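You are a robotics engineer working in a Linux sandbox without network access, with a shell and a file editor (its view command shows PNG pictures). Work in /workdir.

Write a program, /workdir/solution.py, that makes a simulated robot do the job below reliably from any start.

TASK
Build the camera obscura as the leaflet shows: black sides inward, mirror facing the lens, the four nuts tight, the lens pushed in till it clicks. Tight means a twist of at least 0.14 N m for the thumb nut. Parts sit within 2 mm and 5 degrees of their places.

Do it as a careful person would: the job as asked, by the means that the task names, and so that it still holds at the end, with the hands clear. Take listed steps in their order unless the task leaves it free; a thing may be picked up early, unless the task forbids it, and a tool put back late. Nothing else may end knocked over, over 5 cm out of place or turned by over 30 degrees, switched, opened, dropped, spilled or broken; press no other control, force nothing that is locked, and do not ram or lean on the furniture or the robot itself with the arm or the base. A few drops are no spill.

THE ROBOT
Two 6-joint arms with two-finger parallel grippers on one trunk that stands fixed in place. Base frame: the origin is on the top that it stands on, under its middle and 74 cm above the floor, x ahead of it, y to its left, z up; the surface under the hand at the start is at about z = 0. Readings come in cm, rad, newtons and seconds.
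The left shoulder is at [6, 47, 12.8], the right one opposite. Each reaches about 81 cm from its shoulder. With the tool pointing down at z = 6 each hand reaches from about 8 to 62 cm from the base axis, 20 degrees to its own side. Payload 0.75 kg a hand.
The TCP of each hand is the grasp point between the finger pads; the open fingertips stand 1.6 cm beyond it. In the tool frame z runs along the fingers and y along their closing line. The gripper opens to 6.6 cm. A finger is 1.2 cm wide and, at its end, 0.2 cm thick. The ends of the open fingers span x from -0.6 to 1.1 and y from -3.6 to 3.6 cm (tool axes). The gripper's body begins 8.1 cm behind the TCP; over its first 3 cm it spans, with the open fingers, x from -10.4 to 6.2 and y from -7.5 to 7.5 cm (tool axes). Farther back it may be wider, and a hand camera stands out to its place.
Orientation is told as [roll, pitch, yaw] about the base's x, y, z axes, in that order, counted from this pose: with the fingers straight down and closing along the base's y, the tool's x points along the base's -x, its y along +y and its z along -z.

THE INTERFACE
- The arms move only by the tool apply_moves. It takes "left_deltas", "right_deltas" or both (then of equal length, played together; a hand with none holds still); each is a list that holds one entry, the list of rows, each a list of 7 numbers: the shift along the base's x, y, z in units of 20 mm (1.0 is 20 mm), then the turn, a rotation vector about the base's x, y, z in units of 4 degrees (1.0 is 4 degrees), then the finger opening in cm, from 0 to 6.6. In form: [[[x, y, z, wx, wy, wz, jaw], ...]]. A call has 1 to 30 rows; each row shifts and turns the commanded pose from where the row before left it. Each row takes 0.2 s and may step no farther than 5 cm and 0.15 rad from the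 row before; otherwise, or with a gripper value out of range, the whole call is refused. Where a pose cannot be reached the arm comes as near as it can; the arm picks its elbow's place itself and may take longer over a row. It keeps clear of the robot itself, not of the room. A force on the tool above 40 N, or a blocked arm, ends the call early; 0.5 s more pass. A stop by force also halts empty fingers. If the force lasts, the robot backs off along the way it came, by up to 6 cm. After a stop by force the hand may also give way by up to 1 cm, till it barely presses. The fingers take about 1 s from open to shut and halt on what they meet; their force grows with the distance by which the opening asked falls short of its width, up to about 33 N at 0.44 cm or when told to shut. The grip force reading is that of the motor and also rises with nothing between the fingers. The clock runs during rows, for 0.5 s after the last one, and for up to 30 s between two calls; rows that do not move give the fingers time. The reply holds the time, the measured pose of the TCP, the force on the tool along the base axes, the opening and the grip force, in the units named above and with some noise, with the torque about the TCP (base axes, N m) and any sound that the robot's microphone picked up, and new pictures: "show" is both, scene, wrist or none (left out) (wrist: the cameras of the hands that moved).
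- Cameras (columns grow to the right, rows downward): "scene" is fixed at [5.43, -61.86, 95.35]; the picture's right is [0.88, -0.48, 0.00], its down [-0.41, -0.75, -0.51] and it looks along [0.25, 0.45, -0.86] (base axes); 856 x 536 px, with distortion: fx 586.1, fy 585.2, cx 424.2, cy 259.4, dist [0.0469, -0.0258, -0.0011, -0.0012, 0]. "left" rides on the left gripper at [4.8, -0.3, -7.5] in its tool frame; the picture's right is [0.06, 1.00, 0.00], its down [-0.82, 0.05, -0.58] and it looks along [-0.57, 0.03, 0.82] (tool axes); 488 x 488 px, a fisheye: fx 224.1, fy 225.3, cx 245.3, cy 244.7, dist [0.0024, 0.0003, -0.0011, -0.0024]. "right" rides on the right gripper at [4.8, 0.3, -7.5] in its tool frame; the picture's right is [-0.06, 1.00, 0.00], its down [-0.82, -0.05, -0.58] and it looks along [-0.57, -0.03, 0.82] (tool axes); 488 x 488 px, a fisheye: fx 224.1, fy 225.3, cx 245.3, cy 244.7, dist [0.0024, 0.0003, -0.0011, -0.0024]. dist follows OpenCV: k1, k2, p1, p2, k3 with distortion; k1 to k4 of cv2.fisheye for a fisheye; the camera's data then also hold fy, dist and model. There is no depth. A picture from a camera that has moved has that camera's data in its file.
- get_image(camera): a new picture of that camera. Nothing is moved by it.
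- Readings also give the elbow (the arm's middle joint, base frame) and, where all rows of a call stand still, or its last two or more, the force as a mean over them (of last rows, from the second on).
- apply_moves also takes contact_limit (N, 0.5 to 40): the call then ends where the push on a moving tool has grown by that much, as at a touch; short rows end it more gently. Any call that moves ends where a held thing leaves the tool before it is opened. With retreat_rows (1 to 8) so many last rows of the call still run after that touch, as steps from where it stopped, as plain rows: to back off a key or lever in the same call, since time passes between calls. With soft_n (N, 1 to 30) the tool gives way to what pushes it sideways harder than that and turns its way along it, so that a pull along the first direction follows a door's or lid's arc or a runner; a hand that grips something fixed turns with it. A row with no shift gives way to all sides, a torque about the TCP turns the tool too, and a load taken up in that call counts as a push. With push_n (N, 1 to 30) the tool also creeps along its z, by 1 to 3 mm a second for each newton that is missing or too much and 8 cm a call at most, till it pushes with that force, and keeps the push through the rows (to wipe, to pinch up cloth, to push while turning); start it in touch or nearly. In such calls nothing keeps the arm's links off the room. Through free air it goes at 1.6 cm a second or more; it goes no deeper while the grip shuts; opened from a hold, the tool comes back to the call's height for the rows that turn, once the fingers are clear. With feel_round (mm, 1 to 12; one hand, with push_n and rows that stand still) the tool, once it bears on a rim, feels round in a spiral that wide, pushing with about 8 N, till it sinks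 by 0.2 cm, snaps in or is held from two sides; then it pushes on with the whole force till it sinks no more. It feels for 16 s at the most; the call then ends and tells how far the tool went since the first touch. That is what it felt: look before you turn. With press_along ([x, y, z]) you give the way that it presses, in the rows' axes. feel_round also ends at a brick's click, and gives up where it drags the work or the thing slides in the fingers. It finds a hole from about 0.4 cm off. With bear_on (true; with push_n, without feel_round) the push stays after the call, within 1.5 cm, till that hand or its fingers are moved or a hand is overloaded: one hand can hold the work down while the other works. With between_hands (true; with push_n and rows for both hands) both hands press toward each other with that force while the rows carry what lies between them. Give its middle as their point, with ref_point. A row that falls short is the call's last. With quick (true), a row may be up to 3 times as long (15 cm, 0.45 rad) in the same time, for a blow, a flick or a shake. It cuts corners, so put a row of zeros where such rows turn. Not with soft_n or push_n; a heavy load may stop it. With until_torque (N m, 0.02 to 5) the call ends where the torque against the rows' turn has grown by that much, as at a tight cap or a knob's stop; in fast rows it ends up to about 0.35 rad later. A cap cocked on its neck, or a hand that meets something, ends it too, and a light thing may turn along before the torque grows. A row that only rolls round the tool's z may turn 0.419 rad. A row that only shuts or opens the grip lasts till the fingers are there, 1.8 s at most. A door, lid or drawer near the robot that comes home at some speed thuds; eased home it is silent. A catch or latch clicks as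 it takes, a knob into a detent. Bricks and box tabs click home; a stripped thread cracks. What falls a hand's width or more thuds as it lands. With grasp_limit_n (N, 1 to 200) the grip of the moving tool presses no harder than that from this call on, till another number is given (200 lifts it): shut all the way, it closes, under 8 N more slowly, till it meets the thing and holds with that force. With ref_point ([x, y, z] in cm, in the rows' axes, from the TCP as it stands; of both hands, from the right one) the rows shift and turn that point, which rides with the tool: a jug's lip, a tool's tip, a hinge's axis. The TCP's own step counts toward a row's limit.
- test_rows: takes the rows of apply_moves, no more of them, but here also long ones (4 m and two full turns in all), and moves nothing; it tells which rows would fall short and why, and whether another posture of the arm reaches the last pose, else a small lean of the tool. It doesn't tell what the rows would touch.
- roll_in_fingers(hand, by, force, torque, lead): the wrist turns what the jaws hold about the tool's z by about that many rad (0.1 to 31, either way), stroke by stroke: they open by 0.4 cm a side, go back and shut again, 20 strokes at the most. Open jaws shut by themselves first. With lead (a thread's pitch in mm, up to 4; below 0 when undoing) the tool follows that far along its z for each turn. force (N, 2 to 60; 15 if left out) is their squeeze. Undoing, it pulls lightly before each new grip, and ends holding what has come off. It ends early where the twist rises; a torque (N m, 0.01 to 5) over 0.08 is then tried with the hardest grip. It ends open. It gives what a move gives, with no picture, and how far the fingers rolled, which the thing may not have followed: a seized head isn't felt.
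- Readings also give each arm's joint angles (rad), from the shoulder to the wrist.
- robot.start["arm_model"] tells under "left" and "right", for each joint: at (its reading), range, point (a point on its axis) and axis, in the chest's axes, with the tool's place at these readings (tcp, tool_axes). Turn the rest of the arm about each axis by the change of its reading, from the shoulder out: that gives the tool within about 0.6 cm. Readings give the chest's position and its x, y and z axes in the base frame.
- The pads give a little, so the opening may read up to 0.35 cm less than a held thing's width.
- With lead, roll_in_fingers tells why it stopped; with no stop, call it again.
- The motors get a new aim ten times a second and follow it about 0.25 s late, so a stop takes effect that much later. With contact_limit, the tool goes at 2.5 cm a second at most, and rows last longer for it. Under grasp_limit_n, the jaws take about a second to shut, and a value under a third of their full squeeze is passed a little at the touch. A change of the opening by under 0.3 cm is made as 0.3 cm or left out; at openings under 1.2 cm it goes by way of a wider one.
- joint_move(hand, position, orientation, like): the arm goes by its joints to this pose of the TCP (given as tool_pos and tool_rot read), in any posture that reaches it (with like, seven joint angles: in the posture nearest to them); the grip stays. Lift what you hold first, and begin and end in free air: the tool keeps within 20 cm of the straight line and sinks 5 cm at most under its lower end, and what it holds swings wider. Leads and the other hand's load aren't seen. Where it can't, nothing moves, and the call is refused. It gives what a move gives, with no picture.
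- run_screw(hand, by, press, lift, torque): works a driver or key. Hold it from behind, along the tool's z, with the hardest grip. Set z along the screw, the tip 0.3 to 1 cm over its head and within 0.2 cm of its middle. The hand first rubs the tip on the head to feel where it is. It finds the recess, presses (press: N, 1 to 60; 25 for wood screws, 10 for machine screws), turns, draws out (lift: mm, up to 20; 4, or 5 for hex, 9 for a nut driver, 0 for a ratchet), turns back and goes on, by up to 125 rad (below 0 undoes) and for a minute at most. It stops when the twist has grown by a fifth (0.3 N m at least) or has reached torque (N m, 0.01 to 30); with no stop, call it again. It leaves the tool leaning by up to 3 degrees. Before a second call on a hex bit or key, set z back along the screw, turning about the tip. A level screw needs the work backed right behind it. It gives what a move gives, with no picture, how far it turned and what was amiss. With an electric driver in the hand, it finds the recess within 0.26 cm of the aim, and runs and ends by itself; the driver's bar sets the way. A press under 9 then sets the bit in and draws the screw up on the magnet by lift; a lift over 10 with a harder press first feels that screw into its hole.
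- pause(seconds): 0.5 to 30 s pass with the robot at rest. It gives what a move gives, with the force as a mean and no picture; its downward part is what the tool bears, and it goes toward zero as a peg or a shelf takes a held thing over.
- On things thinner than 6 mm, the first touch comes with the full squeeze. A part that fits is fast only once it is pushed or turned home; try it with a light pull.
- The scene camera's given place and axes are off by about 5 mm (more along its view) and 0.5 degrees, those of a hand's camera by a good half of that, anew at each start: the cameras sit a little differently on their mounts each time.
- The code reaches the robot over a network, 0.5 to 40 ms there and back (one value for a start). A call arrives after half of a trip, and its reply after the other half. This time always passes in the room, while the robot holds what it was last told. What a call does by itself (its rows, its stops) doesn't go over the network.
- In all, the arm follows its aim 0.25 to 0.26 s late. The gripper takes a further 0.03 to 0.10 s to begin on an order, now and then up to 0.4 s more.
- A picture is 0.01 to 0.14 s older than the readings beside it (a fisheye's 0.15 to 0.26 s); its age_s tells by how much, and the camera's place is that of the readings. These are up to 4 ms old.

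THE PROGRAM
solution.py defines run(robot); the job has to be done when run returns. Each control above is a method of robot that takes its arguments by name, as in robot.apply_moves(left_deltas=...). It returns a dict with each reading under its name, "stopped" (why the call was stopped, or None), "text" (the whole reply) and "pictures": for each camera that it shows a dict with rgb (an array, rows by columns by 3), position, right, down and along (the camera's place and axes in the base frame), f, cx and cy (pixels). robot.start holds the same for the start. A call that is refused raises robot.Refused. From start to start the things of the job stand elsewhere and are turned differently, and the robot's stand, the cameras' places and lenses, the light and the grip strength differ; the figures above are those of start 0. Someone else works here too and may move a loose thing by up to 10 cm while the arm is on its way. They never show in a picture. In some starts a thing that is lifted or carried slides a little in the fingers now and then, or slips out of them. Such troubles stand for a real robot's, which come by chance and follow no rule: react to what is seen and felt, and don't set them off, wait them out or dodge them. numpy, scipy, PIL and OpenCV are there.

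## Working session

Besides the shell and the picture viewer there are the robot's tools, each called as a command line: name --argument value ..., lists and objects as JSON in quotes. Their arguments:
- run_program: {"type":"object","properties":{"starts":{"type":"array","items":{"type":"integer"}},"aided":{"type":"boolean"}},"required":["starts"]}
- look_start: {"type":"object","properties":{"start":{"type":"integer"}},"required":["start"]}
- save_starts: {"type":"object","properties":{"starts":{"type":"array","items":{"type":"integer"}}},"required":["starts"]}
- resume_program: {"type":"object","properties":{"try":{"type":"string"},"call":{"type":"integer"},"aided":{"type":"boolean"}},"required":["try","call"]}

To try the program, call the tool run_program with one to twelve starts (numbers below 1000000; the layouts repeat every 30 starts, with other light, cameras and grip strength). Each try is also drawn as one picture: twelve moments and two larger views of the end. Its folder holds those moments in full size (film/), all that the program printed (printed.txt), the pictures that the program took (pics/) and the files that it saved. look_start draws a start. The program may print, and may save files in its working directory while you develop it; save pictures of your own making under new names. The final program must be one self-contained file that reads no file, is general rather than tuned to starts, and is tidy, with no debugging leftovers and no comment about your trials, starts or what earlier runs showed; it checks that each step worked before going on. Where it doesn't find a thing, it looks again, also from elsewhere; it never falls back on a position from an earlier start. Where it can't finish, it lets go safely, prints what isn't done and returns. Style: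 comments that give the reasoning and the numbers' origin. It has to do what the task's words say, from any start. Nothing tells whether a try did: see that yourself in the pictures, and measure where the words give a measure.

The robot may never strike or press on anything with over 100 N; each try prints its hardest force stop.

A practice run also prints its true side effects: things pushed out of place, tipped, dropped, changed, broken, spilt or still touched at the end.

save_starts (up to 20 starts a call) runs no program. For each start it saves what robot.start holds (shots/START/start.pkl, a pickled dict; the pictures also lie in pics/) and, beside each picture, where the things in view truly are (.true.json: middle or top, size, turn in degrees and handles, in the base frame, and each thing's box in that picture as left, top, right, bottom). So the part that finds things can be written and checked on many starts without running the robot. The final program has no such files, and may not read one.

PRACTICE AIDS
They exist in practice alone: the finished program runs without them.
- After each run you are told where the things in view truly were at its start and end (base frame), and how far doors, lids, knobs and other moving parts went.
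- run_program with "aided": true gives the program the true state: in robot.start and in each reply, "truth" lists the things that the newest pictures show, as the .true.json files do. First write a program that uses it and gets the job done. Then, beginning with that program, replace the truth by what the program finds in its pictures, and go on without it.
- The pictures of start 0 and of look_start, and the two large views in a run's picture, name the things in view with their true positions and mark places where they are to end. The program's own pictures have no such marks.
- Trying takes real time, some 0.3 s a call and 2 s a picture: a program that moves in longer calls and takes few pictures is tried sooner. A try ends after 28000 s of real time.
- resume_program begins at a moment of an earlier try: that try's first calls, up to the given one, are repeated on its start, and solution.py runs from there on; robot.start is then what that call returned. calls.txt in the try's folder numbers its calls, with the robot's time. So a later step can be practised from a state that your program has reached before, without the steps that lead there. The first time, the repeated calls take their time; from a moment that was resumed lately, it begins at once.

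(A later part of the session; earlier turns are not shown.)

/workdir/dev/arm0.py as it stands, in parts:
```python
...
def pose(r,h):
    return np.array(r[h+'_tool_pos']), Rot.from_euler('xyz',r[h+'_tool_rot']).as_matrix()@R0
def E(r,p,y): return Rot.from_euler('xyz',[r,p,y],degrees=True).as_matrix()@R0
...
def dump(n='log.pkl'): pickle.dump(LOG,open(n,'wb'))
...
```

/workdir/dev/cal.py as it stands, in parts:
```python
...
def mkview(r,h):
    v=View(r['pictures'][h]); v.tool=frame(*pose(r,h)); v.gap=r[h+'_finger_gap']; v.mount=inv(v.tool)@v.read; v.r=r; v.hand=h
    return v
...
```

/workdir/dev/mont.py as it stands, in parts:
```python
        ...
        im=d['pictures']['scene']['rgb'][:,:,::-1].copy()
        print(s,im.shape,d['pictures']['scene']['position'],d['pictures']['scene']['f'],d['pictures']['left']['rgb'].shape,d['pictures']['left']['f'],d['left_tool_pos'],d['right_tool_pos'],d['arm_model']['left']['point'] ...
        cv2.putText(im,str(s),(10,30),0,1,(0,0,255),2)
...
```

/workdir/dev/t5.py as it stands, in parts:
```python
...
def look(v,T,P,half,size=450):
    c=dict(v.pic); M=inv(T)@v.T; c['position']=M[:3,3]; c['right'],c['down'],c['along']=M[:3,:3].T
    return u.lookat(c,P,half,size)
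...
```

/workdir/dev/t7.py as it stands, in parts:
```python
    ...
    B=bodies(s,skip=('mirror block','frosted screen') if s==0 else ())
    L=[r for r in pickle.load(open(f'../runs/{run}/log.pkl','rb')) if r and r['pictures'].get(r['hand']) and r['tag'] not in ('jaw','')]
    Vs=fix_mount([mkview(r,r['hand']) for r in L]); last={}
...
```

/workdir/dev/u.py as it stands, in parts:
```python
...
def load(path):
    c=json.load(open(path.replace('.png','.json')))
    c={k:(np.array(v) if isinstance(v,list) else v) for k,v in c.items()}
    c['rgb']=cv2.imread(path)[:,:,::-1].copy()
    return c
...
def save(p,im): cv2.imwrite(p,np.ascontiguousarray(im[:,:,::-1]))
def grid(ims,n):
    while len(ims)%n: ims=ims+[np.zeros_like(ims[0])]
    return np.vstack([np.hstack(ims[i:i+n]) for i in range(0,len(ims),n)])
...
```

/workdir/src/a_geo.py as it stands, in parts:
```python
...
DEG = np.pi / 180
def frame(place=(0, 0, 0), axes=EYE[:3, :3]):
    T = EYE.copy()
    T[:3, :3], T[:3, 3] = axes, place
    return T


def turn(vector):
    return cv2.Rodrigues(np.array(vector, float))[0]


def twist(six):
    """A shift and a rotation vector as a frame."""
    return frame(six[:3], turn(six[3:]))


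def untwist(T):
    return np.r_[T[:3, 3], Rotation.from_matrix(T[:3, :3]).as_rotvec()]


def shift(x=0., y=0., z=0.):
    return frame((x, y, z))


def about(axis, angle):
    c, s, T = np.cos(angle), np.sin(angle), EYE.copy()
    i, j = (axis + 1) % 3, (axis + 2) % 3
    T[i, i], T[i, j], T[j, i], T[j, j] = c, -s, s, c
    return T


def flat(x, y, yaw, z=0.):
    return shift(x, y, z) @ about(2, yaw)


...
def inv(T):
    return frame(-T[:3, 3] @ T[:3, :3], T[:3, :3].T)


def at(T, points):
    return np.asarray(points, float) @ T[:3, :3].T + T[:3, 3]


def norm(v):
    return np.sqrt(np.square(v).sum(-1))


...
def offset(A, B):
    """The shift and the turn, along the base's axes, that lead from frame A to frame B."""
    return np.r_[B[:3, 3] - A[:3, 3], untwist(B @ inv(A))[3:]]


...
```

View /workdir/dev/a.png

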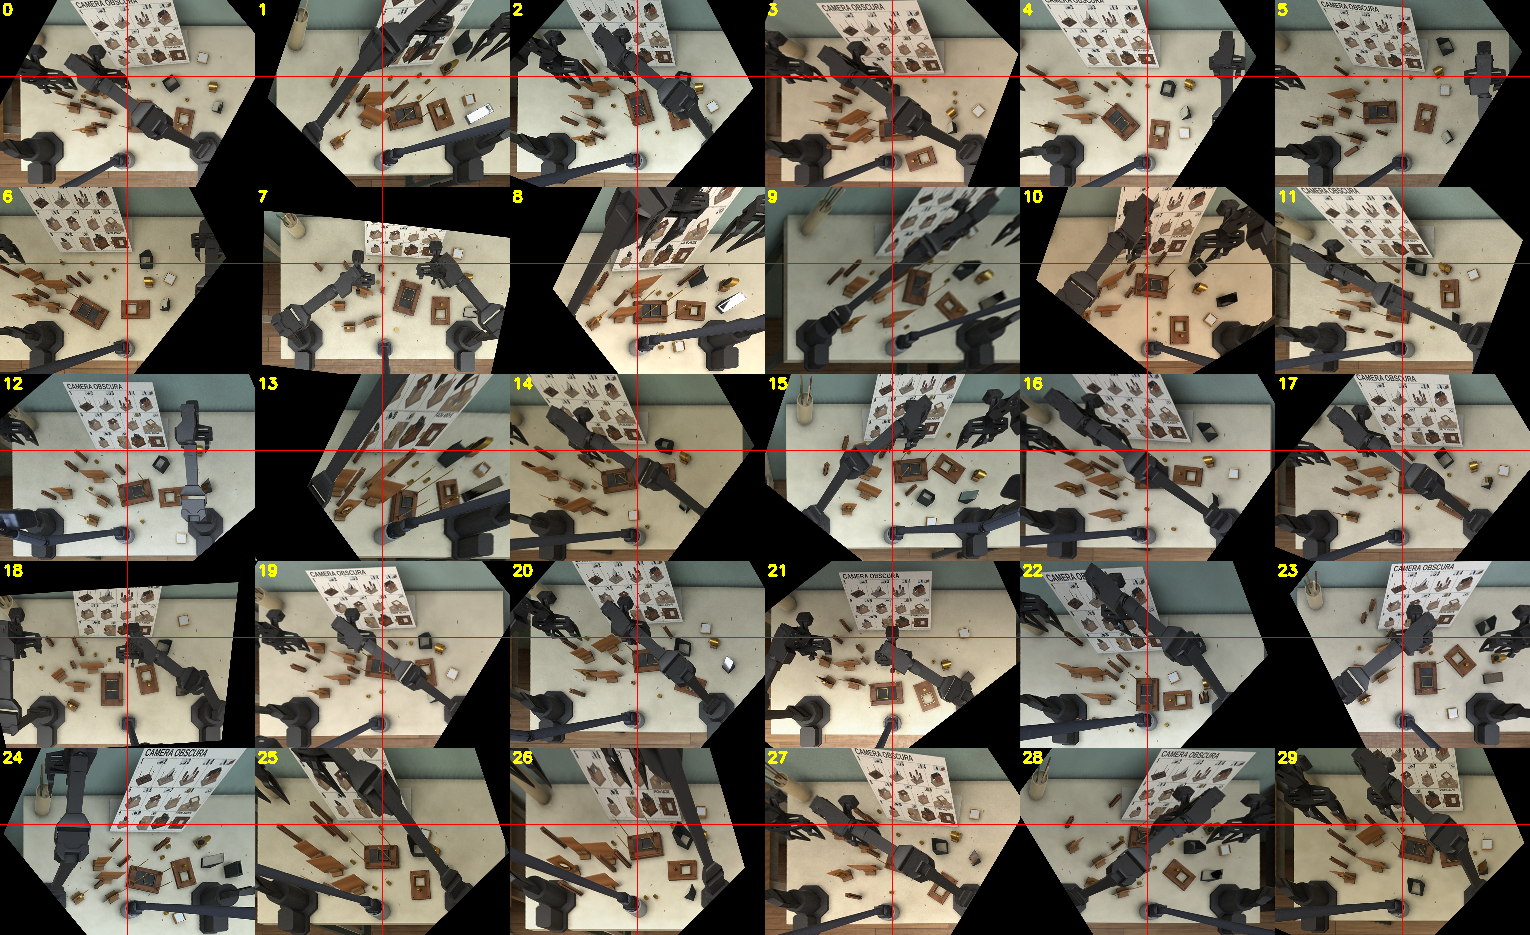

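```bash
cd /workdir/src; cat > b_arm.py <<'E'
from a_geo import *

# ---------------------------------------------------------------- arms

DOWN = about(1, np.pi)  # the tool's axes where its orientation reads zero
OPEN = 6.6
# Link lengths and joint ranges as in robot.start["arm_model"], without its locked third joint.
ELBOW_OUT, UPPER_ARM, FOREARM, HAND = 5.95, 30., 30., 19.98
LOW = np.array([-3.05, -1.81, .03, -3.05, -1.83, -3.05])
HIGH = np.array([3.05, 1.22, 3.10, 3.05, 2.19, 3.05])
# How far a motor's aim has to lead its joint before friction lets go (rad).
STICK = np.array([3, 15, 5, 3, 3, 3]) * 1e-3
# The true tool differs from the read one by an offset of each joint, a sag of five joints per
# N m of weight, a shift and tilt of the shoulder, and a shift and turn of the tool. These are
# the expected sizes of those 22 numbers; their values are measured anew with the cameras.
ERROR_SIZE = np.r_[np.array([1, 1.2, 1.5, 3, 3, 3, .1, .3, .8, .8, .8]) * DEG,
                   .6, .3, .6, .3 * DEG, .3 * DEG, .15, .1, .3, [.25 * DEG] * 3]


def links(q):
    """Frames of the upper arm, forearm and tool, seen from the shoulder."""
    upper = about(2, q[0]) @ about(1, q[1])
    fore = upper @ shift(ELBOW_OUT, 0, UPPER_ARM) @ about(1, q[2])
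    wrist = fore @ shift(z=FOREARM) @ about(2, q[3]) @ about(1, q[4]) @ about(2, q[5])
    return upper, fore, wrist @ shift(z=HAND)


def joint_angles(T):
    """The elbow-up inverse of links(); None beyond reach."""
    wrist = T[:3, 3] - HAND * T[:3, 2]
    upper, kink = np.hypot(ELBOW_OUT, UPPER_ARM), np.arctan2(ELBOW_OUT, UPPER_ARM)
    cosine = (wrist @ wrist - upper ** 2 - FOREARM ** 2) / (2 * upper * FOREARM)
    if abs(cosine) >= 1:
        return None
    bend, waist = np.arccos(cosine), np.arctan2(wrist[1], wrist[0])
    pitch = (np.arctan2(np.hypot(*wrist[:2]), wrist[2]) - kink
             - np.arctan2(FOREARM * np.sin(bend), upper + FOREARM * cosine))
    M = (about(2, waist) @ about(1, pitch + bend + kink)).T @ T
    return np.array([waist, pitch, bend + kink, np.arctan2(M[1, 2], M[0, 2]),
                     np.arccos(np.clip(M[2, 2], -1, 1)), np.arctan2(M[2, 1], -M[2, 0])])


def weight_torques(q):
    """About what the links' weight (some 0.8 kg each) twists the joints with, in N m."""
    upper, fore, tool = links(q)
    elbow, wrist = fore[:3, 3], at(fore, (0, 0, FOREARM))
    middles = np.array([.7 * elbow, (elbow + wrist) / 2, at(tool, (-1, 0, 8 - HAND))])
    hinges = [(0, 0 * elbow, upper[:3, 1]), (1, elbow, fore[:3, 1]), (2, wrist, fore[:3, 2]),
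              (2, wrist, (fore @ about(2, q[3]))[:3, 1]), (2, wrist, tool[:3, 2])]
    levers = [((middles[first:] - point).sum(0), axis) for first, point, axis in hinges]
    return .08 * np.array([lever[0] * axis[1] - lever[1] * axis[0] for lever, axis in levers])


class Arm:
    """One arm: its readings, what they truly mean, and where its motors are aimed."""

    def __init__(self, name, start):
        self.name, self.side = name, 1 if name == "left" else -1
        self.shoulder = np.add(start["chest position"], start["arm_model"][name]["point"][1])
        self.error = np.zeros(len(ERROR_SIZE))
        self.note(start)
        self.aim, self.jaw, self.load = self.q, OPEN, None
        picture = start["pictures"][name]
        axes = np.stack([picture[key] for key in ("right", "down", "along")], 1)
        self.mount = twist(untwist(inv(self.as_read(self.q)) @ frame(picture["position"], axes)))

    def note(self, reply):
        axes = Rotation.from_euler("xyz", reply[self.name + "_tool_rot"]).as_matrix()
        q = joint_angles(frame(reply[self.name + "_tool_pos"] - self.shoulder, axes) @ DOWN)
        self.q, self.gap = self.q if q is None else q, reply[self.name + "_finger_gap"]

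    def as_read(self, q):
        return shift(*self.shoulder) @ links(q)[2]

    def stand(self, error):
        return frame(self.shoulder + error[11:14], turn([*error[14:16], 0]))

    def pose(self, q=None, error=None):
        """Where the tool truly is at these readings."""
        q, error = self.q if q is None else q, self.error if error is None else error
        bent = q + error[:6] + np.r_[0, error[6:11] * weight_torques(q)]
        return self.stand(error) @ links(bent)[2] @ twist(error[16:])

    def angles(self, T):
        """The readings at which the tool is truly at T; None beyond reach."""
        q = joint_angles(inv(self.stand(self.error)) @ T @ inv(twist(self.error[16:])))
        if q is None:
            return None
        q = q - self.error[:6]
        return q - np.r_[0, self.error[6:11] * weight_torques(q)]

    def rows(self, aims):
        """Rows for apply_moves that take the motors' aim through these joint angles."""
        poses = [self.as_read(q) for q in (self.aim, *aims)]
        return [[*(offset(a, b) / np.repeat([2, 4 * DEG], 3)).tolist(), self.jaw] for a, b in zip(poses, poses[1:])]
E
cat > /workdir/solution.py <<'E'
import sys,time,pickle; sys.path.insert(0,'/workdir/src')
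from b_arm import *
np.set_printoptions(precision=2,suppress=True,linewidth=200)
# x, |y|, z, yaw, lean about tool y, lean about tool x
SURVEY=[(17,8,24,-110,0,10),(26,-1,24,-60,-20,0),(36,5,24,20,-10,18),(34,14,21,-120,10,-15),(16,23,24,30,5,-10),(28,26,27,-20,-10,10),(43,24,23,-80,0,-15),(52,36,23,50,-10,20),(50,55,24,-30,-15,-5),(31,51,25,80,10,5)]
def pose(arm,s):
    x,y,z,yaw,a,b=s; k=arm.side
    return flat(x,k*y,k*yaw*DEG,z)@DOWN@about(1,a*DEG)@about(0,k*b*DEG)
def run(robot):
    t=time.time()
    arms=[Arm(n,robot.start) for n in ('left','right')]; LOG=[robot.start]
    def go(goals,show='none'):
        n=max(int(np.ceil(max(max(norm(o[:3])/3.5,norm(o[3:])/.13) for o in [offset(a.as_read(u),a.as_read(v))*20 for u,v in zip(np.linspace(a.aim,q,21),np.linspace(a.aim,q,21)[1:])]))) for a,q in goals.items())
        R={a:a.rows(list(np.linspace(a.aim,q,n+1)[1:]))+[[0]*6+[6.6]]*2 for a,q in goals.items()}
        for i in range(0,n+2,30):
            r=robot.apply_moves(**{a.name+'_deltas':[R[a][i:i+30]] for a in R},show=show if i+30>=n+2 else 'none')
            if r['stopped'] or 'reach' in r['text']: print(r['text'][:200])
        for a,q in goals.items():
            s=np.sign(q-a.aim); a.note(r); a.aim=a.q+s*STICK
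        return r
    L,R=arms
    go({R:R.angles(pose(R,SURVEY[-1]))})
    for a,b in zip(SURVEY,SURVEY[::-1]):
        LOG.append(go({L:L.angles(pose(L,a)),R:R.angles(pose(R,b))},'wrist'))
    pickle.dump(LOG,open('log.pkl','wb')); print('wall',round(time.time()-t))
E
cd /workdir; python - <<'E'
import pickle
from solution import *
st=pickle.load(open('shots/0/start.pkl','rb'))
for n in ('left','right'):
    a=Arm(n,st); print(a.shoulder,untwist(a.mount))
    for s in SURVEY: q=a.angles(pose(a,s)); print(np.degrees(q).round(), pose(a,s)[:3,2])
E
```

```text
[ 5.99 47.   12.8 ] [ 4.77 -0.25 -7.47 -0.49 -0.46  1.46]
[-70.  14.  71.  -8. 102.  38.] [-0.16  0.06 -0.98]
[-68.  19.  64.   3.  77.  -9.] [ 0.17 -0.3  -0.94]
[-56.  18.  66.   5.  76. -75.] [ 0.26 -0.23 -0.94]
[-57.   8.  86.  16.  78.  62.] [ 0.31  0.02 -0.95]
[-63. -13. 102.  -6. 100. -93.] [-0.16  0.11 -0.98]
[-40. -18. 102.  -6.  83. -19.] [ 0.1  -0.22 -0.97]
[-37.   8.  81.  11.  81.  42.] [ 0.25  0.04 -0.97]
[-13.   7.  83.  -1.  67. -61.] [ 0.37 -0.09 -0.93]
[13.  7. 80. -7. 78. 43.] [ 0.27 -0.05 -0.96]
[ 18. -20. 107. -11.  93. -63.] [ 0.06 -0.19 -0.98]
[  5.99 -47.    12.8 ] [ 4.81  0.3  -7.51 -0.47 -0.5   1.58]
[ 70.  14.  71.   8. 102. -38.] [-0.16 -0.06 -0.98]
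[68. 19. 64. -3. 77.  9.] [ 0.17  0.3  -0.94]
[56. 18. 66. -5. 76. 75.] [ 0.26  0.23 -0.94]
[ 57.   8.  86. -16.  78. -62.] [ 0.31 -0.02 -0.95]
[ 63. -13. 102.   6. 100.  93.] [-0.16 -0.11 -0.98]
[ 40. -18. 102.   6.  83.  19.] [ 0.1   0.22 -0.97]
[ 37.   8.  81. -11.  81. -42.] [ 0.25 -0.04 -0.97]
[13.  7. 83.  1. 67. 61.] [ 0.37  0.09 -0.93]
[-13.   7.  80.   7.  78. -43.] [ 0.27  0.05 -0.96]
[-18. -20. 107.  11.  93.  63.] [ 0.06  0.19 -0.98]
```

run_program --starts '[0,1,5,6,9,10,15,22,23,28]'

```text
start 0: the program ran to its end; ended at 46 s after 11 calls; force stops 0; side effects: none; picture: runs/010_start0/film.png
truly, at the start (base frame, cm): camera base middle [25.4, -7.8, 5.5], turned -3.0 degrees; mirror block middle [30.5, -53.0, 3.1], turned -109.0 degrees; grooved post middle [55.8, 18.9, 4.0], turned -66.0 degrees; grooved post middle [19.7, 12.7, 4.0], turned -174.0 degrees; grooved post middle [37.1, 32.0, 4.0], turned -128.0 degrees; grooved post middle [32.2, 18.8, 4.0], turned -178.0 degrees; side panel middle [27.5, 11.8, 4.6], turned -102.0 degrees; side panel middle [39.4, 11.5, 4.6], turned -65.0 degrees; end panel middle [30.4, 29.8, 4.6], turned -99.0 degrees; lens board middle [16.6, 20.3, 4.6], turned -80.0 degrees; top plate middle [21.8, -32.9, 1.4], turned -11.0 degrees; frosted screen middle [59.4, -44.5, 0.7], turned -105.0 degrees; viewing hood middle [44.3, -26.4, 2.8], turned 35.0 degrees; thumb nut middle [36.9, 24.7, 0.6], turned 29.0 degrees; thumb nut middle [35.1, -35.2, 0.6], turned 101.0 degrees; thumb nut middle [43.6, -15.5, 0.6], turned -164.0 degrees
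truly, at the end (base frame, cm): camera base middle [25.4, -7.8, 5.5], turned -3.0 degrees; mirror block middle [30.5, -53.0, 3.1], turned -109.0 degrees; grooved post middle [55.8, 18.9, 4.0], turned -66.0 degrees; grooved post middle [19.7, 12.7, 4.0], turned -174.0 degrees; grooved post middle [37.1, 32.0, 4.0], turned -128.0 degrees; grooved post middle [32.2, 18.8, 4.0], turned -178.0 degrees; side panel middle [27.5, 11.8, 4.6], turned -102.0 degrees; side panel middle [39.4, 11.5, 4.6], turned -65.0 degrees; end panel middle [30.4, 29.8, 4.6], turned -99.0 degrees; lens board middle [16.6, 20.3, 4.6], turned -80.0 degrees; top plate middle [21.8, -32.9, 1.4], turned -11.0 degrees; frosted screen middle [59.4, -44.5, 0.7], turned -105.0 degrees; viewing hood middle [44.3, -26.4, 2.8], turned 35.0 degrees; thumb nut middle [36.9, 24.7, 0.6], turned 29.0 degrees; thumb nut middle [35.1, -35.2, 0.6], turned 101.0 degrees; thumb nut middle [43.6, -15.5, 0.6], turned -164.0 degrees
wall 39

start 1: the program ran to its end; ended at 45 s after 11 calls; force stops 0; side effects: none; picture: runs/010_start1/film.png
truly, at the start (base frame, cm): camera base middle [26.7, -12.3, 5.5], turned -77.0 degrees; mirror block middle [25.4, -52.1, 3.1], turned -62.0 degrees; grooved post middle [38.7, -6.3, 4.0], turned -65.0 degrees; grooved post middle [36.5, 14.2, 4.0], turned -83.0 degrees; grooved post middle [27.3, 25.1, 4.0], turned 148.0 degrees; grooved post middle [45.6, 28.9, 4.0], turned -137.0 degrees; side panel middle [23.4, 8.7, 4.6], turned -114.0 degrees; side panel middle [33.0, 7.8, 4.6], turned -89.0 degrees; end panel middle [38.5, 22.2, 4.6], turned -112.0 degrees; lens board middle [10.9, 26.5, 4.6], turned -59.0 degrees; top plate middle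 [27.8, -34.0, 1.4], turned 20.0 degrees; frosted screen middle [36.0, -50.3, 0.7], turned 105.0 degrees; viewing hood middle [66.9, -45.8, 2.8], turned -74.0 degrees; thumb nut middle [50.5, -21.4, 0.6], turned 124.0 degrees; thumb nut middle [48.9, -4.5, 0.6], turned -63.0 degrees; thumb nut middle [46.8, -26.2, 0.6], turned 109.0 degrees
truly, at the end (base frame, cm): camera base middle [26.7, -12.3, 5.5], turned -77.0 degrees; mirror block middle [25.4, -52.1, 3.1], turned -62.0 degrees; grooved post middle [38.7, -6.3, 4.0], turned -65.0 degrees; grooved post middle [36.5, 14.2, 4.0], turned -83.0 degrees; grooved post middle [27.3, 25.1, 4.0], turned 148.0 degrees; grooved post middle [45.6, 28.9, 4.0], turned -137.0 degrees; side panel middle [23.4, 8.7, 4.6], turned -114.0 degrees; side panel middle [33.0, 7.8, 4.6], turned -89.0 degrees; end panel middle [38.5, 22.2, 4.6], turned -112.0 degrees; lens board middle [10.9, 26.5, 4.6], turned -59.0 degrees; top plate middle [27.8, -34.0, 1.4], turned 20.0 degrees; frosted screen middle [36.0, -50.3, 0.7], turned 105.0 degrees; viewing hood middle [66.9, -45.8, 2.8], turned -74.0 degrees; thumb nut middle [50.5, -21.4, 0.6], turned 124.0 degrees; thumb nut middle [48.9, -4.5, 0.6], turned -63.0 degrees; thumb nut middle [46.8, -26.2, 0.6], turned 109.0 degrees
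wall 38

start 5: the program ran to its end; ended at 45 s after 11 calls; force stops 0; side effects: none; picture: runs/010_start5/film.png
truly, at the start (base frame, cm): camera base middle [29.6, 13.7, 5.5], turned -87.0 degrees; mirror block middle [14.7, -25.6, 3.1], turned -61.0 degrees; grooved post middle [17.1, 10.6, 4.0], turned -107.0 degrees; grooved post middle [52.3, 33.6, 4.0], turned 150.0 degrees; grooved post middle [21.7, 51.6, 4.0], turned -136.0 degrees; grooved post middle [7.0, 29.9, 1.1], turned -148.0 degrees; side panel middle [14.7, 27.4, 4.6], turned -108.0 degrees; side panel middle [39.1, 31.6, 4.6], turned -78.0 degrees; end panel middle [29.7, 34.1, 4.6], turned -109.0 degrees; lens board middle [24.7, 44.4, 4.6], turned -99.0 degrees; top plate middle [26.2, -12.7, 1.4], turned -11.0 degrees; frosted screen middle [42.3, -24.1, 0.7], turned 179.0 degrees; viewing hood middle [67.5, -24.9, 2.8], turned -65.0 degrees; thumb nut middle [47.2, 21.6, 0.6], turned 15.0 degrees; thumb nut middle [50.1, -4.1, 0.6], turned 56.0 degrees; thumb nut middle [61.0, 38.7, 0.6], turned -28.0 degrees
truly, at the end (base frame, cm): camera base middle [29.6, 13.7, 5.5], turned -87.0 degrees; mirror block middle [14.7, -25.6, 3.1], turned -61.0 degrees; grooved post middle [17.1, 10.6, 4.0], turned -107.0 degrees; grooved post middle [52.3, 33.6, 4.0], turned 150.0 degrees; grooved post middle [21.7, 51.6, 4.0], turned -136.0 degrees; grooved post middle [7.0, 29.9, 1.1], turned -148.0 degrees; side panel middle [14.7, 27.4, 4.6], turned -108.0 degrees; side panel middle [39.1, 31.6, 4.6], turned -78.0 degrees; end panel middle [29.7, 34.1, 4.6], turned -109.0 degrees; lens board middle [24.7, 44.4, 4.6], turned -99.0 degrees; top plate middle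 [26.2, -12.7, 1.4], turned -11.0 degrees; frosted screen middle [42.3, -24.1, 0.7], turned 179.0 degrees; viewing hood middle [67.5, -24.9, 2.8], turned -65.0 degrees; thumb nut middle [47.2, 21.6, 0.6], turned 15.0 degrees; thumb nut middle [50.1, -4.1, 0.6], turned 56.0 degrees; thumb nut middle [61.0, 38.7, 0.6], turned -28.0 degrees
wall 39

start 6: the program ran to its end; ended at 45 s after 11 calls; force stops 0; side effects: none; picture: runs/010_start6/film.png
truly, at the start (base frame, cm): camera base middle [21.1, 21.5, 5.5], turned 61.0 degrees; mirror block middle [25.4, -22.6, 3.1], turned -98.0 degrees; grooved post middle [37.7, 28.0, 4.0], turned -172.0 degrees; grooved post middle [43.0, 64.2, 4.0], turned -109.0 degrees; grooved post middle [39.7, 22.1, 4.0], turned -142.0 degrees; grooved post middle [30.7, 46.4, 4.0], turned 35.0 degrees; side panel middle [24.2, 42.5, 4.6], turned -98.0 degrees; side panel middle [35.5, 38.1, 4.6], turned -88.0 degrees; end panel middle [41.0, 51.7, 4.6], turned -68.0 degrees; lens board middle [27.5, 54.3, 4.6], turned -82.0 degrees; top plate middle [23.5, -5.3, 1.4], turned 91.0 degrees; frosted screen middle [41.3, -25.4, 0.7], turned -27.0 degrees; viewing hood middle [51.1, -11.7, 2.8], turned 92.0 degrees; thumb nut middle [50.3, 37.4, 0.6], turned 34.0 degrees; thumb nut middle [41.9, 12.0, 0.6], turned -132.0 degrees; thumb nut middle [50.0, 20.3, 0.6], turned 33.0 degrees
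truly, at the end (base frame, cm): camera base middle [21.1, 21.5, 5.5], turned 61.0 degrees; mirror block middle [25.4, -22.6, 3.1], turned -98.0 degrees; grooved post middle [37.7, 28.0, 4.0], turned -172.0 degrees; grooved post middle [43.0, 64.2, 4.0], turned -109.0 degrees; grooved post middle [39.7, 22.1, 4.0], turned -142.0 degrees; grooved post middle [30.7, 46.4, 4.0], turned 35.0 degrees; side panel middle [24.2, 42.5, 4.6], turned -98.0 degrees; side panel middle [35.5, 38.1, 4.6], turned -88.0 degrees; end panel middle [41.0, 51.7, 4.6], turned -68.0 degrees; lens board middle [27.5, 54.3, 4.6], turned -82.0 degrees; top plate middle [23.5, -5.3, 1.4], turned 91.0 degrees; frosted screen middle [41.3, -25.4, 0.7], turned -27.0 degrees; viewing hood middle [51.1, -11.7, 2.8], turned 92.0 degrees; thumb nut middle [50.3, 37.4, 0.6], turned 34.0 degrees; thumb nut middle [41.9, 12.0, 0.6], turned -132.0 degrees; thumb nut middle [50.0, 20.3, 0.6], turned 33.0 degrees
wall 39

start 9: the program ran to its end; ended at 45 s after 11 calls; force stops 0; side effects: none; picture: runs/010_start9/film.png
truly, at the start (base frame, cm): camera base middle [35.0, -13.0, 5.5], turned -13.0 degrees; mirror block middle [25.2, -53.4, 3.1], turned -67.0 degrees; grooved post middle [41.6, 7.4, 4.0], turned -28.0 degrees; grooved post middle [38.2, 37.8, 4.0], turned 64.0 degrees; grooved post middle [42.8, 28.3, 4.0], turned 82.0 degrees; grooved post middle [39.7, -0.6, 4.0], turned 19.0 degrees; side panel middle [15.0, 3.2, 4.6], turned -83.0 degrees; side panel middle [29.4, 9.3, 4.6], turned -67.0 degrees; end panel middle [33.0, 26.4, 4.6], turned -111.0 degrees; lens board middle [11.4, 27.9, 4.6], turned -78.0 degrees; top plate middle [23.4, -33.7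, 1.4], turned 45.0 degrees; frosted screen middle [67.6, -44.6, 0.7], turned 36.0 degrees; viewing hood middle [44.4, -39.3, 2.8], turned 49.0 degrees; thumb nut middle [43.8, 13.0, 0.6], turned 2.0 degrees; thumb nut middle [12.2, -7.3, 0.6], turned -3.0 degrees; thumb nut middle [50.0, -21.0, 0.6], turned -157.0 degrees
truly, at the end (base frame, cm): camera base middle [35.0, -13.0, 5.5], turned -13.0 degrees; mirror block middle [25.2, -53.4, 3.1], turned -67.0 degrees; grooved post middle [41.6, 7.4, 4.0], turned -28.0 degrees; grooved post middle [38.2, 37.8, 4.0], turned 64.0 degrees; grooved post middle [42.8, 28.3, 4.0], turned 82.0 degrees; grooved post middle [39.7, -0.6, 4.0], turned 19.0 degrees; side panel middle [15.0, 3.2, 4.6], turned -83.0 degrees; side panel middle [29.4, 9.3, 4.6], turned -67.0 degrees; end panel middle [33.0, 26.4, 4.6], turned -111.0 degrees; lens board middle [11.4, 27.9, 4.6], turned -78.0 degrees; top plate middle [23.4, -33.7, 1.4], turned 45.0 degrees; frosted screen middle [67.6, -44.6, 0.7], turned 36.0 degrees; viewing hood middle [44.4, -39.3, 2.8], turned 49.0 degrees; thumb nut middle [43.8, 13.0, 0.6], turned 2.0 degrees; thumb nut middle [12.2, -7.3, 0.6], turned -3.0 degrees; thumb nut middle [39.1, -31.0, 0.6], turned 67.0 degrees
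wall 40

start 10: the program ran to its end; ended at 46 s after 11 calls; force stops 0; side effects: none; picture: runs/010_start10/film.png
truly, at the start (base frame, cm): camera base middle [37.1, -1.0, 5.5], turned -97.0 degrees; mirror block middle [27.7, -42.2, 3.1], turned -82.0 degrees; grooved post middle [50.3, -4.4, 4.0], turned 65.0 degrees; grooved post middle [31.6, 13.0, 4.0], turned 168.0 degrees; grooved post middle [31.8, 30.3, 4.0], turned 172.0 degrees; grooved post middle [44.6, 12.1, 4.0], turned 28.0 degrees; side panel middle [22.3, 25.3, 4.6], turned -85.0 degrees; side panel middle [38.8, 22.3, 4.6], turned -64.0 degrees; end panel middle [40.3, 39.9, 4.6], turned -97.0 degrees; lens board middle [18.6, 38.2, 4.6], turned -74.0 degrees; top plate middle [11.4, -17.5, 1.4], turned 1.0 degrees; frosted screen middle [17.3, -35.3, 0.7], turned 51.0 degrees; viewing hood middle [47.6, -27.5, 2.8], turned -49.0 degrees; thumb nut middle [37.0, 32.7, 0.6], turned 95.0 degrees; thumb nut middle [20.9, -5.6, 0.6], turned 170.0 degrees; thumb nut middle [11.7, -3.1, 0.6], turned 169.0 degrees
truly, at the end (base frame, cm): camera base middle [37.1, -1.0, 5.5], turned -97.0 degrees; mirror block middle [27.7, -42.2, 3.1], turned -82.0 degrees; grooved post middle [50.3, -4.4, 4.0], turned 65.0 degrees; grooved post middle [31.6, 13.0, 4.0], turned 168.0 degrees; grooved post middle [31.8, 30.3, 4.0], turned 172.0 degrees; grooved post middle [44.6, 12.1, 4.0], turned 28.0 degrees; side panel middle [22.3, 25.3, 4.6], turned -85.0 degrees; side panel middle [38.8, 22.3, 4.6], turned -64.0 degrees; end panel middle [40.3, 39.9, 4.6], turned -97.0 degrees; lens board middle [18.6, 38.2, 4.6], turned -74.0 degrees; top plate middle [11.4, -17.5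, 1.4], turned 1.0 degrees; frosted screen middle [17.3, -35.3, 0.7], turned 51.0 degrees; viewing hood middle [47.6, -27.5, 2.8], turned -49.0 degrees; thumb nut middle [37.0, 32.7, 0.6], turned 95.0 degrees; thumb nut middle [20.9, -5.6, 0.6], turned 170.0 degrees; thumb nut middle [11.7, -3.1, 0.6], turned 169.0 degrees
wall 41

start 15: the program ran to its end; ended at 45 s after 11 calls; force stops 0; side effects: none; picture: runs/010_start15/film.png
truly, at the start (base frame, cm): camera base middle [38.2, -10.9, 5.5], turned -84.0 degrees; mirror block middle [22.0, -42.5, 3.1], turned -111.0 degrees; grooved post middle [47.1, 6.1, 4.0], turned -177.0 degrees; grooved post middle [51.8, 28.0, 4.0], turned 12.0 degrees; grooved post middle [24.8, -9.2, 4.0], turned 27.0 degrees; grooved post middle [37.1, 39.1, 4.0], turned 125.0 degrees; side panel middle [24.9, 15.1, 4.6], turned -114.0 degrees; side panel middle [36.3, 15.1, 4.6], turned -110.0 degrees; end panel middle [48.2, 20.9, 4.6], turned -76.0 degrees; lens board middle [14.9, 26.4, 4.6], turned -94.0 degrees; top plate middle [39.4, -33.6, 1.4], turned 56.0 degrees; frosted screen middle [7.9, -22.9, 0.7], turned -96.0 degrees; viewing hood middle [22.0, -19.5, 2.8], turned -31.0 degrees; thumb nut middle [18.6, -3.2, 0.6], turned -63.0 degrees; thumb nut middle [59.0, -33.6, 0.6], turned 106.0 degrees; thumb nut middle [49.2, -10.2, 0.6], turned 34.0 degrees
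truly, at the end (base frame, cm): camera base middle [38.2, -10.9, 5.5], turned -84.0 degrees; mirror block middle [22.0, -42.5, 3.1], turned -111.0 degrees; grooved post middle [47.1, 6.1, 4.0], turned -177.0 degrees; grooved post middle [51.8, 28.0, 4.0], turned 12.0 degrees; grooved post middle [24.8, -9.2, 4.0], turned 27.0 degrees; grooved post middle [37.1, 39.1, 4.0], turned 125.0 degrees; side panel middle [24.9, 15.1, 4.6], turned -114.0 degrees; side panel middle [36.3, 15.1, 4.6], turned -110.0 degrees; end panel middle [48.2, 20.9, 4.6], turned -76.0 degrees; lens board middle [14.9, 26.4, 4.6], turned -94.0 degrees; top plate middle [39.4, -33.6, 1.4], turned 56.0 degrees; frosted screen middle [7.9, -22.9, 0.7], turned -96.0 degrees; viewing hood middle [22.0, -19.5, 2.8], turned -31.0 degrees; thumb nut middle [18.6, -3.2, 0.6], turned -63.0 degrees; thumb nut middle [59.0, -33.6, 0.6], turned 106.0 degrees; thumb nut middle [49.2, -10.2, 0.6], turned 34.0 degrees
wall 39

start 22: the program ran to its end; ended at 47 s after 11 calls; force stops 0; side effects: none; picture: runs/010_start22/film.png
truly, at the start (base frame, cm): camera base middle [15.9, 0.6, 5.5], turned 0.0 degrees; mirror block middle [13.9, -32.3, 3.1], turned -84.0 degrees; grooved post middle [45.7, 40.5, 4.0], turned 173.0 degrees; grooved post middle [30.2, 17.1, 4.0], turned 37.0 degrees; grooved post middle [25.5, 19.2, 4.0], turned -46.0 degrees; grooved post middle [33.5, 12.5, 4.0], turned -161.0 degrees; side panel middle [13.2, 25.8, 4.6], turned -92.0 degrees; side panel middle [27.1, 30.3, 4.6], turned -86.0 degrees; end panel middle [29.0, 42.5, 4.6], turned -100.0 degrees; lens board middle [-1.2, 31.2, 4.6], turned -108.0 degrees; top plate middle [12.8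, -16.8, 1.4], turned -86.0 degrees; frosted screen middle [26.0, -14.5, 0.7], turned 113.0 degrees; viewing hood middle [43.0, -28.7, 2.8], turned 121.0 degrees; thumb nut middle [-4.9, 10.2, 0.6], turned 40.0 degrees; thumb nut middle [20.5, 15.3, 0.6], turned -112.0 degrees; thumb nut middle [-1.5, -10.5, 0.6], turned 83.0 degrees
truly, at the end (base frame, cm): camera base middle [15.9, 0.6, 5.5], turned 0.0 degrees; mirror block middle [13.9, -32.3, 3.1], turned -84.0 degrees; grooved post middle [45.7, 40.5, 4.0], turned 173.0 degrees; grooved post middle [30.2, 17.1, 4.0], turned 37.0 degrees; grooved post middle [25.5, 19.2, 4.0], turned -46.0 degrees; grooved post middle [33.5, 12.5, 4.0], turned -161.0 degrees; side panel middle [13.2, 25.8, 4.6], turned -92.0 degrees; side panel middle [27.1, 30.3, 4.6], turned -86.0 degrees; end panel middle [29.0, 42.5, 4.6], turned -100.0 degrees; lens board middle [-1.2, 31.2, 4.6], turned -108.0 degrees; top plate middle [12.8, -16.8, 1.4], turned -86.0 degrees; frosted screen middle [26.0, -14.5, 0.7], turned 113.0 degrees; viewing hood middle [43.0, -28.7, 2.8], turned 121.0 degrees; thumb nut middle [-4.9, 10.2, 0.6], turned 40.0 degrees; thumb nut middle [20.5, 15.3, 0.6], turned -112.0 degrees; thumb nut middle [-1.5, -10.5, 0.6], turned 83.0 degrees
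wall 41

start 23: the program ran to its end; ended at 45 s after 11 calls; force stops 0; side effects: none; picture: runs/010_start23/film.png
truly, at the start (base frame, cm): camera base middle [24.9, -12.8, 5.5], turned -177.0 degrees; mirror block middle [24.6, -49.6, 3.1], turned -82.0 degrees; grooved post middle [58.4, 23.5, 4.0], turned -153.0 degrees; grooved post middle [40.8, -10.9, 4.0], turned -116.0 degrees; grooved post middle [49.8, 8.8, 4.0], turned 146.0 degrees; grooved post middle [65.5, 18.9, 4.0], turned -84.0 degrees; side panel middle [25.9, 12.7, 4.6], turned -56.0 degrees; side panel middle [42.0, 10.6, 4.6], turned -69.0 degrees; end panel middle [30.1, 26.3, 4.6], turned -97.0 degrees; lens board middle [12.7, 23.0, 4.6], turned -59.0 degrees; top plate middle [35.1, -33.3, 1.4], turned 42.0 degrees; frosted screen middle [4.4, -28.8, 0.7], turned -172.0 degrees; viewing hood middle [54.3, -47.1, 2.8], turned -152.0 degrees; thumb nut middle [42.6, 25.6, 0.6], turned 131.0 degrees; thumb nut middle [39.5, -16.2, 0.6], turned 96.0 degrees; thumb nut middle [43.2, -3.0, 0.6], turned 30.0 degrees
truly, at the end (base frame, cm): camera base middle [24.9, -12.8, 5.5], turned -177.0 degrees; grooved post middle [58.4, 23.5, 4.0], turned -153.0 degrees; grooved post middle [40.8, -10.9, 4.0], turned -116.0 degrees; grooved post middle [49.8, 8.8, 4.0], turned 146.0 degrees; grooved post middle [65.5, 18.9, 4.0], turned -84.0 degrees; side panel middle [25.9, 12.7, 4.6], turned -56.0 degrees; side panel middle [42.0, 10.6, 4.6], turned -69.0 degrees; end panel middle [30.1, 26.3, 4.6], turned -97.0 degrees; lens board middle [12.7, 23.0, 4.6], turned -59.0 degrees; top plate middle [35.1, -33.3, 1.4], turned 42.0 degrees; frosted screen middle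 [4.4, -28.8, 0.7], turned -172.0 degrees; viewing hood middle [54.3, -47.1, 2.8], turned -152.0 degrees; thumb nut middle [42.6, 25.6, 0.6], turned 131.0 degrees; thumb nut middle [39.5, -16.2, 0.6], turned 96.0 degrees; thumb nut middle [46.9, -8.5, 0.6], turned 163.0 degrees; thumb nut middle [43.2, -3.0, 0.6], turned 30.0 degrees
wall 38

start 28: the program ran to its end; ended at 46 s after 11 calls; force stops 0; side effects: none; picture: runs/010_start28/film.png
truly, at the start (base frame, cm): camera base middle [42.3, 1.7, 5.5], turned 81.0 degrees; mirror block middle [20.8, -34.3, 3.1], turned -97.0 degrees; grooved post middle [22.3, 6.0, 4.0], turned -113.0 degrees; grooved post middle [37.3, 20.1, 4.0], turned 27.0 degrees; grooved post middle [62.6, 21.7, 4.0], turned 112.0 degrees; grooved post middle [50.3, 47.7, 4.0], turned 94.0 degrees; side panel middle [11.3, 15.1, 4.6], turned -74.0 degrees; side panel middle [29.1, 28.9, 4.6], turned -58.0 degrees; end panel middle [37.7, 44.6, 4.6], turned -59.0 degrees; lens board middle [15.7, 33.8, 4.6], turned -114.0 degrees; top plate middle [21.7, -18.5, 1.4], turned -130.0 degrees; frosted screen middle [36.4, -45.0, 0.7], turned -78.0 degrees; viewing hood middle [37.8, -25.1, 2.8], turned -1.0 degrees; thumb nut middle [16.6, 5.1, 0.6], turned 11.0 degrees; thumb nut middle [43.2, 15.8, 0.6], turned -148.0 degrees; thumb nut middle [25.7, -3.8, 0.6], turned -79.0 degrees
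truly, at the end (base frame, cm): camera base middle [42.3, 1.7, 5.5], turned 81.0 degrees; mirror block middle [20.8, -34.3, 3.1], turned -97.0 degrees; grooved post middle [22.3, 6.0, 4.0], turned -113.0 degrees; grooved post middle [37.3, 20.1, 4.0], turned 27.0 degrees; grooved post middle [62.6, 21.7, 4.0], turned 112.0 degrees; grooved post middle [50.3, 47.7, 4.0], turned 94.0 degrees; side panel middle [11.3, 15.1, 4.6], turned -74.0 degrees; side panel middle [29.1, 28.9, 4.6], turned -58.0 degrees; end panel middle [37.7, 44.6, 4.6], turned -59.0 degrees; lens board middle [15.7, 33.8, 4.6], turned -114.0 degrees; top plate middle [21.7, -18.5, 1.4], turned -130.0 degrees; frosted screen middle [36.4, -45.0, 0.7], turned -78.0 degrees; viewing hood middle [37.8, -25.1, 2.8], turned -1.0 degrees; thumb nut middle [16.6, 5.1, 0.6], turned 11.0 degrees; thumb nut middle [43.2, 15.8, 0.6], turned -148.0 degrees; thumb nut middle [25.7, -3.8, 0.6], turned -79.0 degrees
wall 41
```

```bash
cd /workdir/dev; python - <<'E'
import pickle,u,numpy as np,cv2
L=pickle.load(open('../runs/010_start9/log.pkl','rb'))
ims=[cv2.resize(r['pictures'][h]['rgb'],(300,300),interpolation=cv2.INTER_AREA) for h in ('left','right') for r in L[1:]]
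u.save('a.png',u.grid(ims,5))
E
```

```text
(no output)
```

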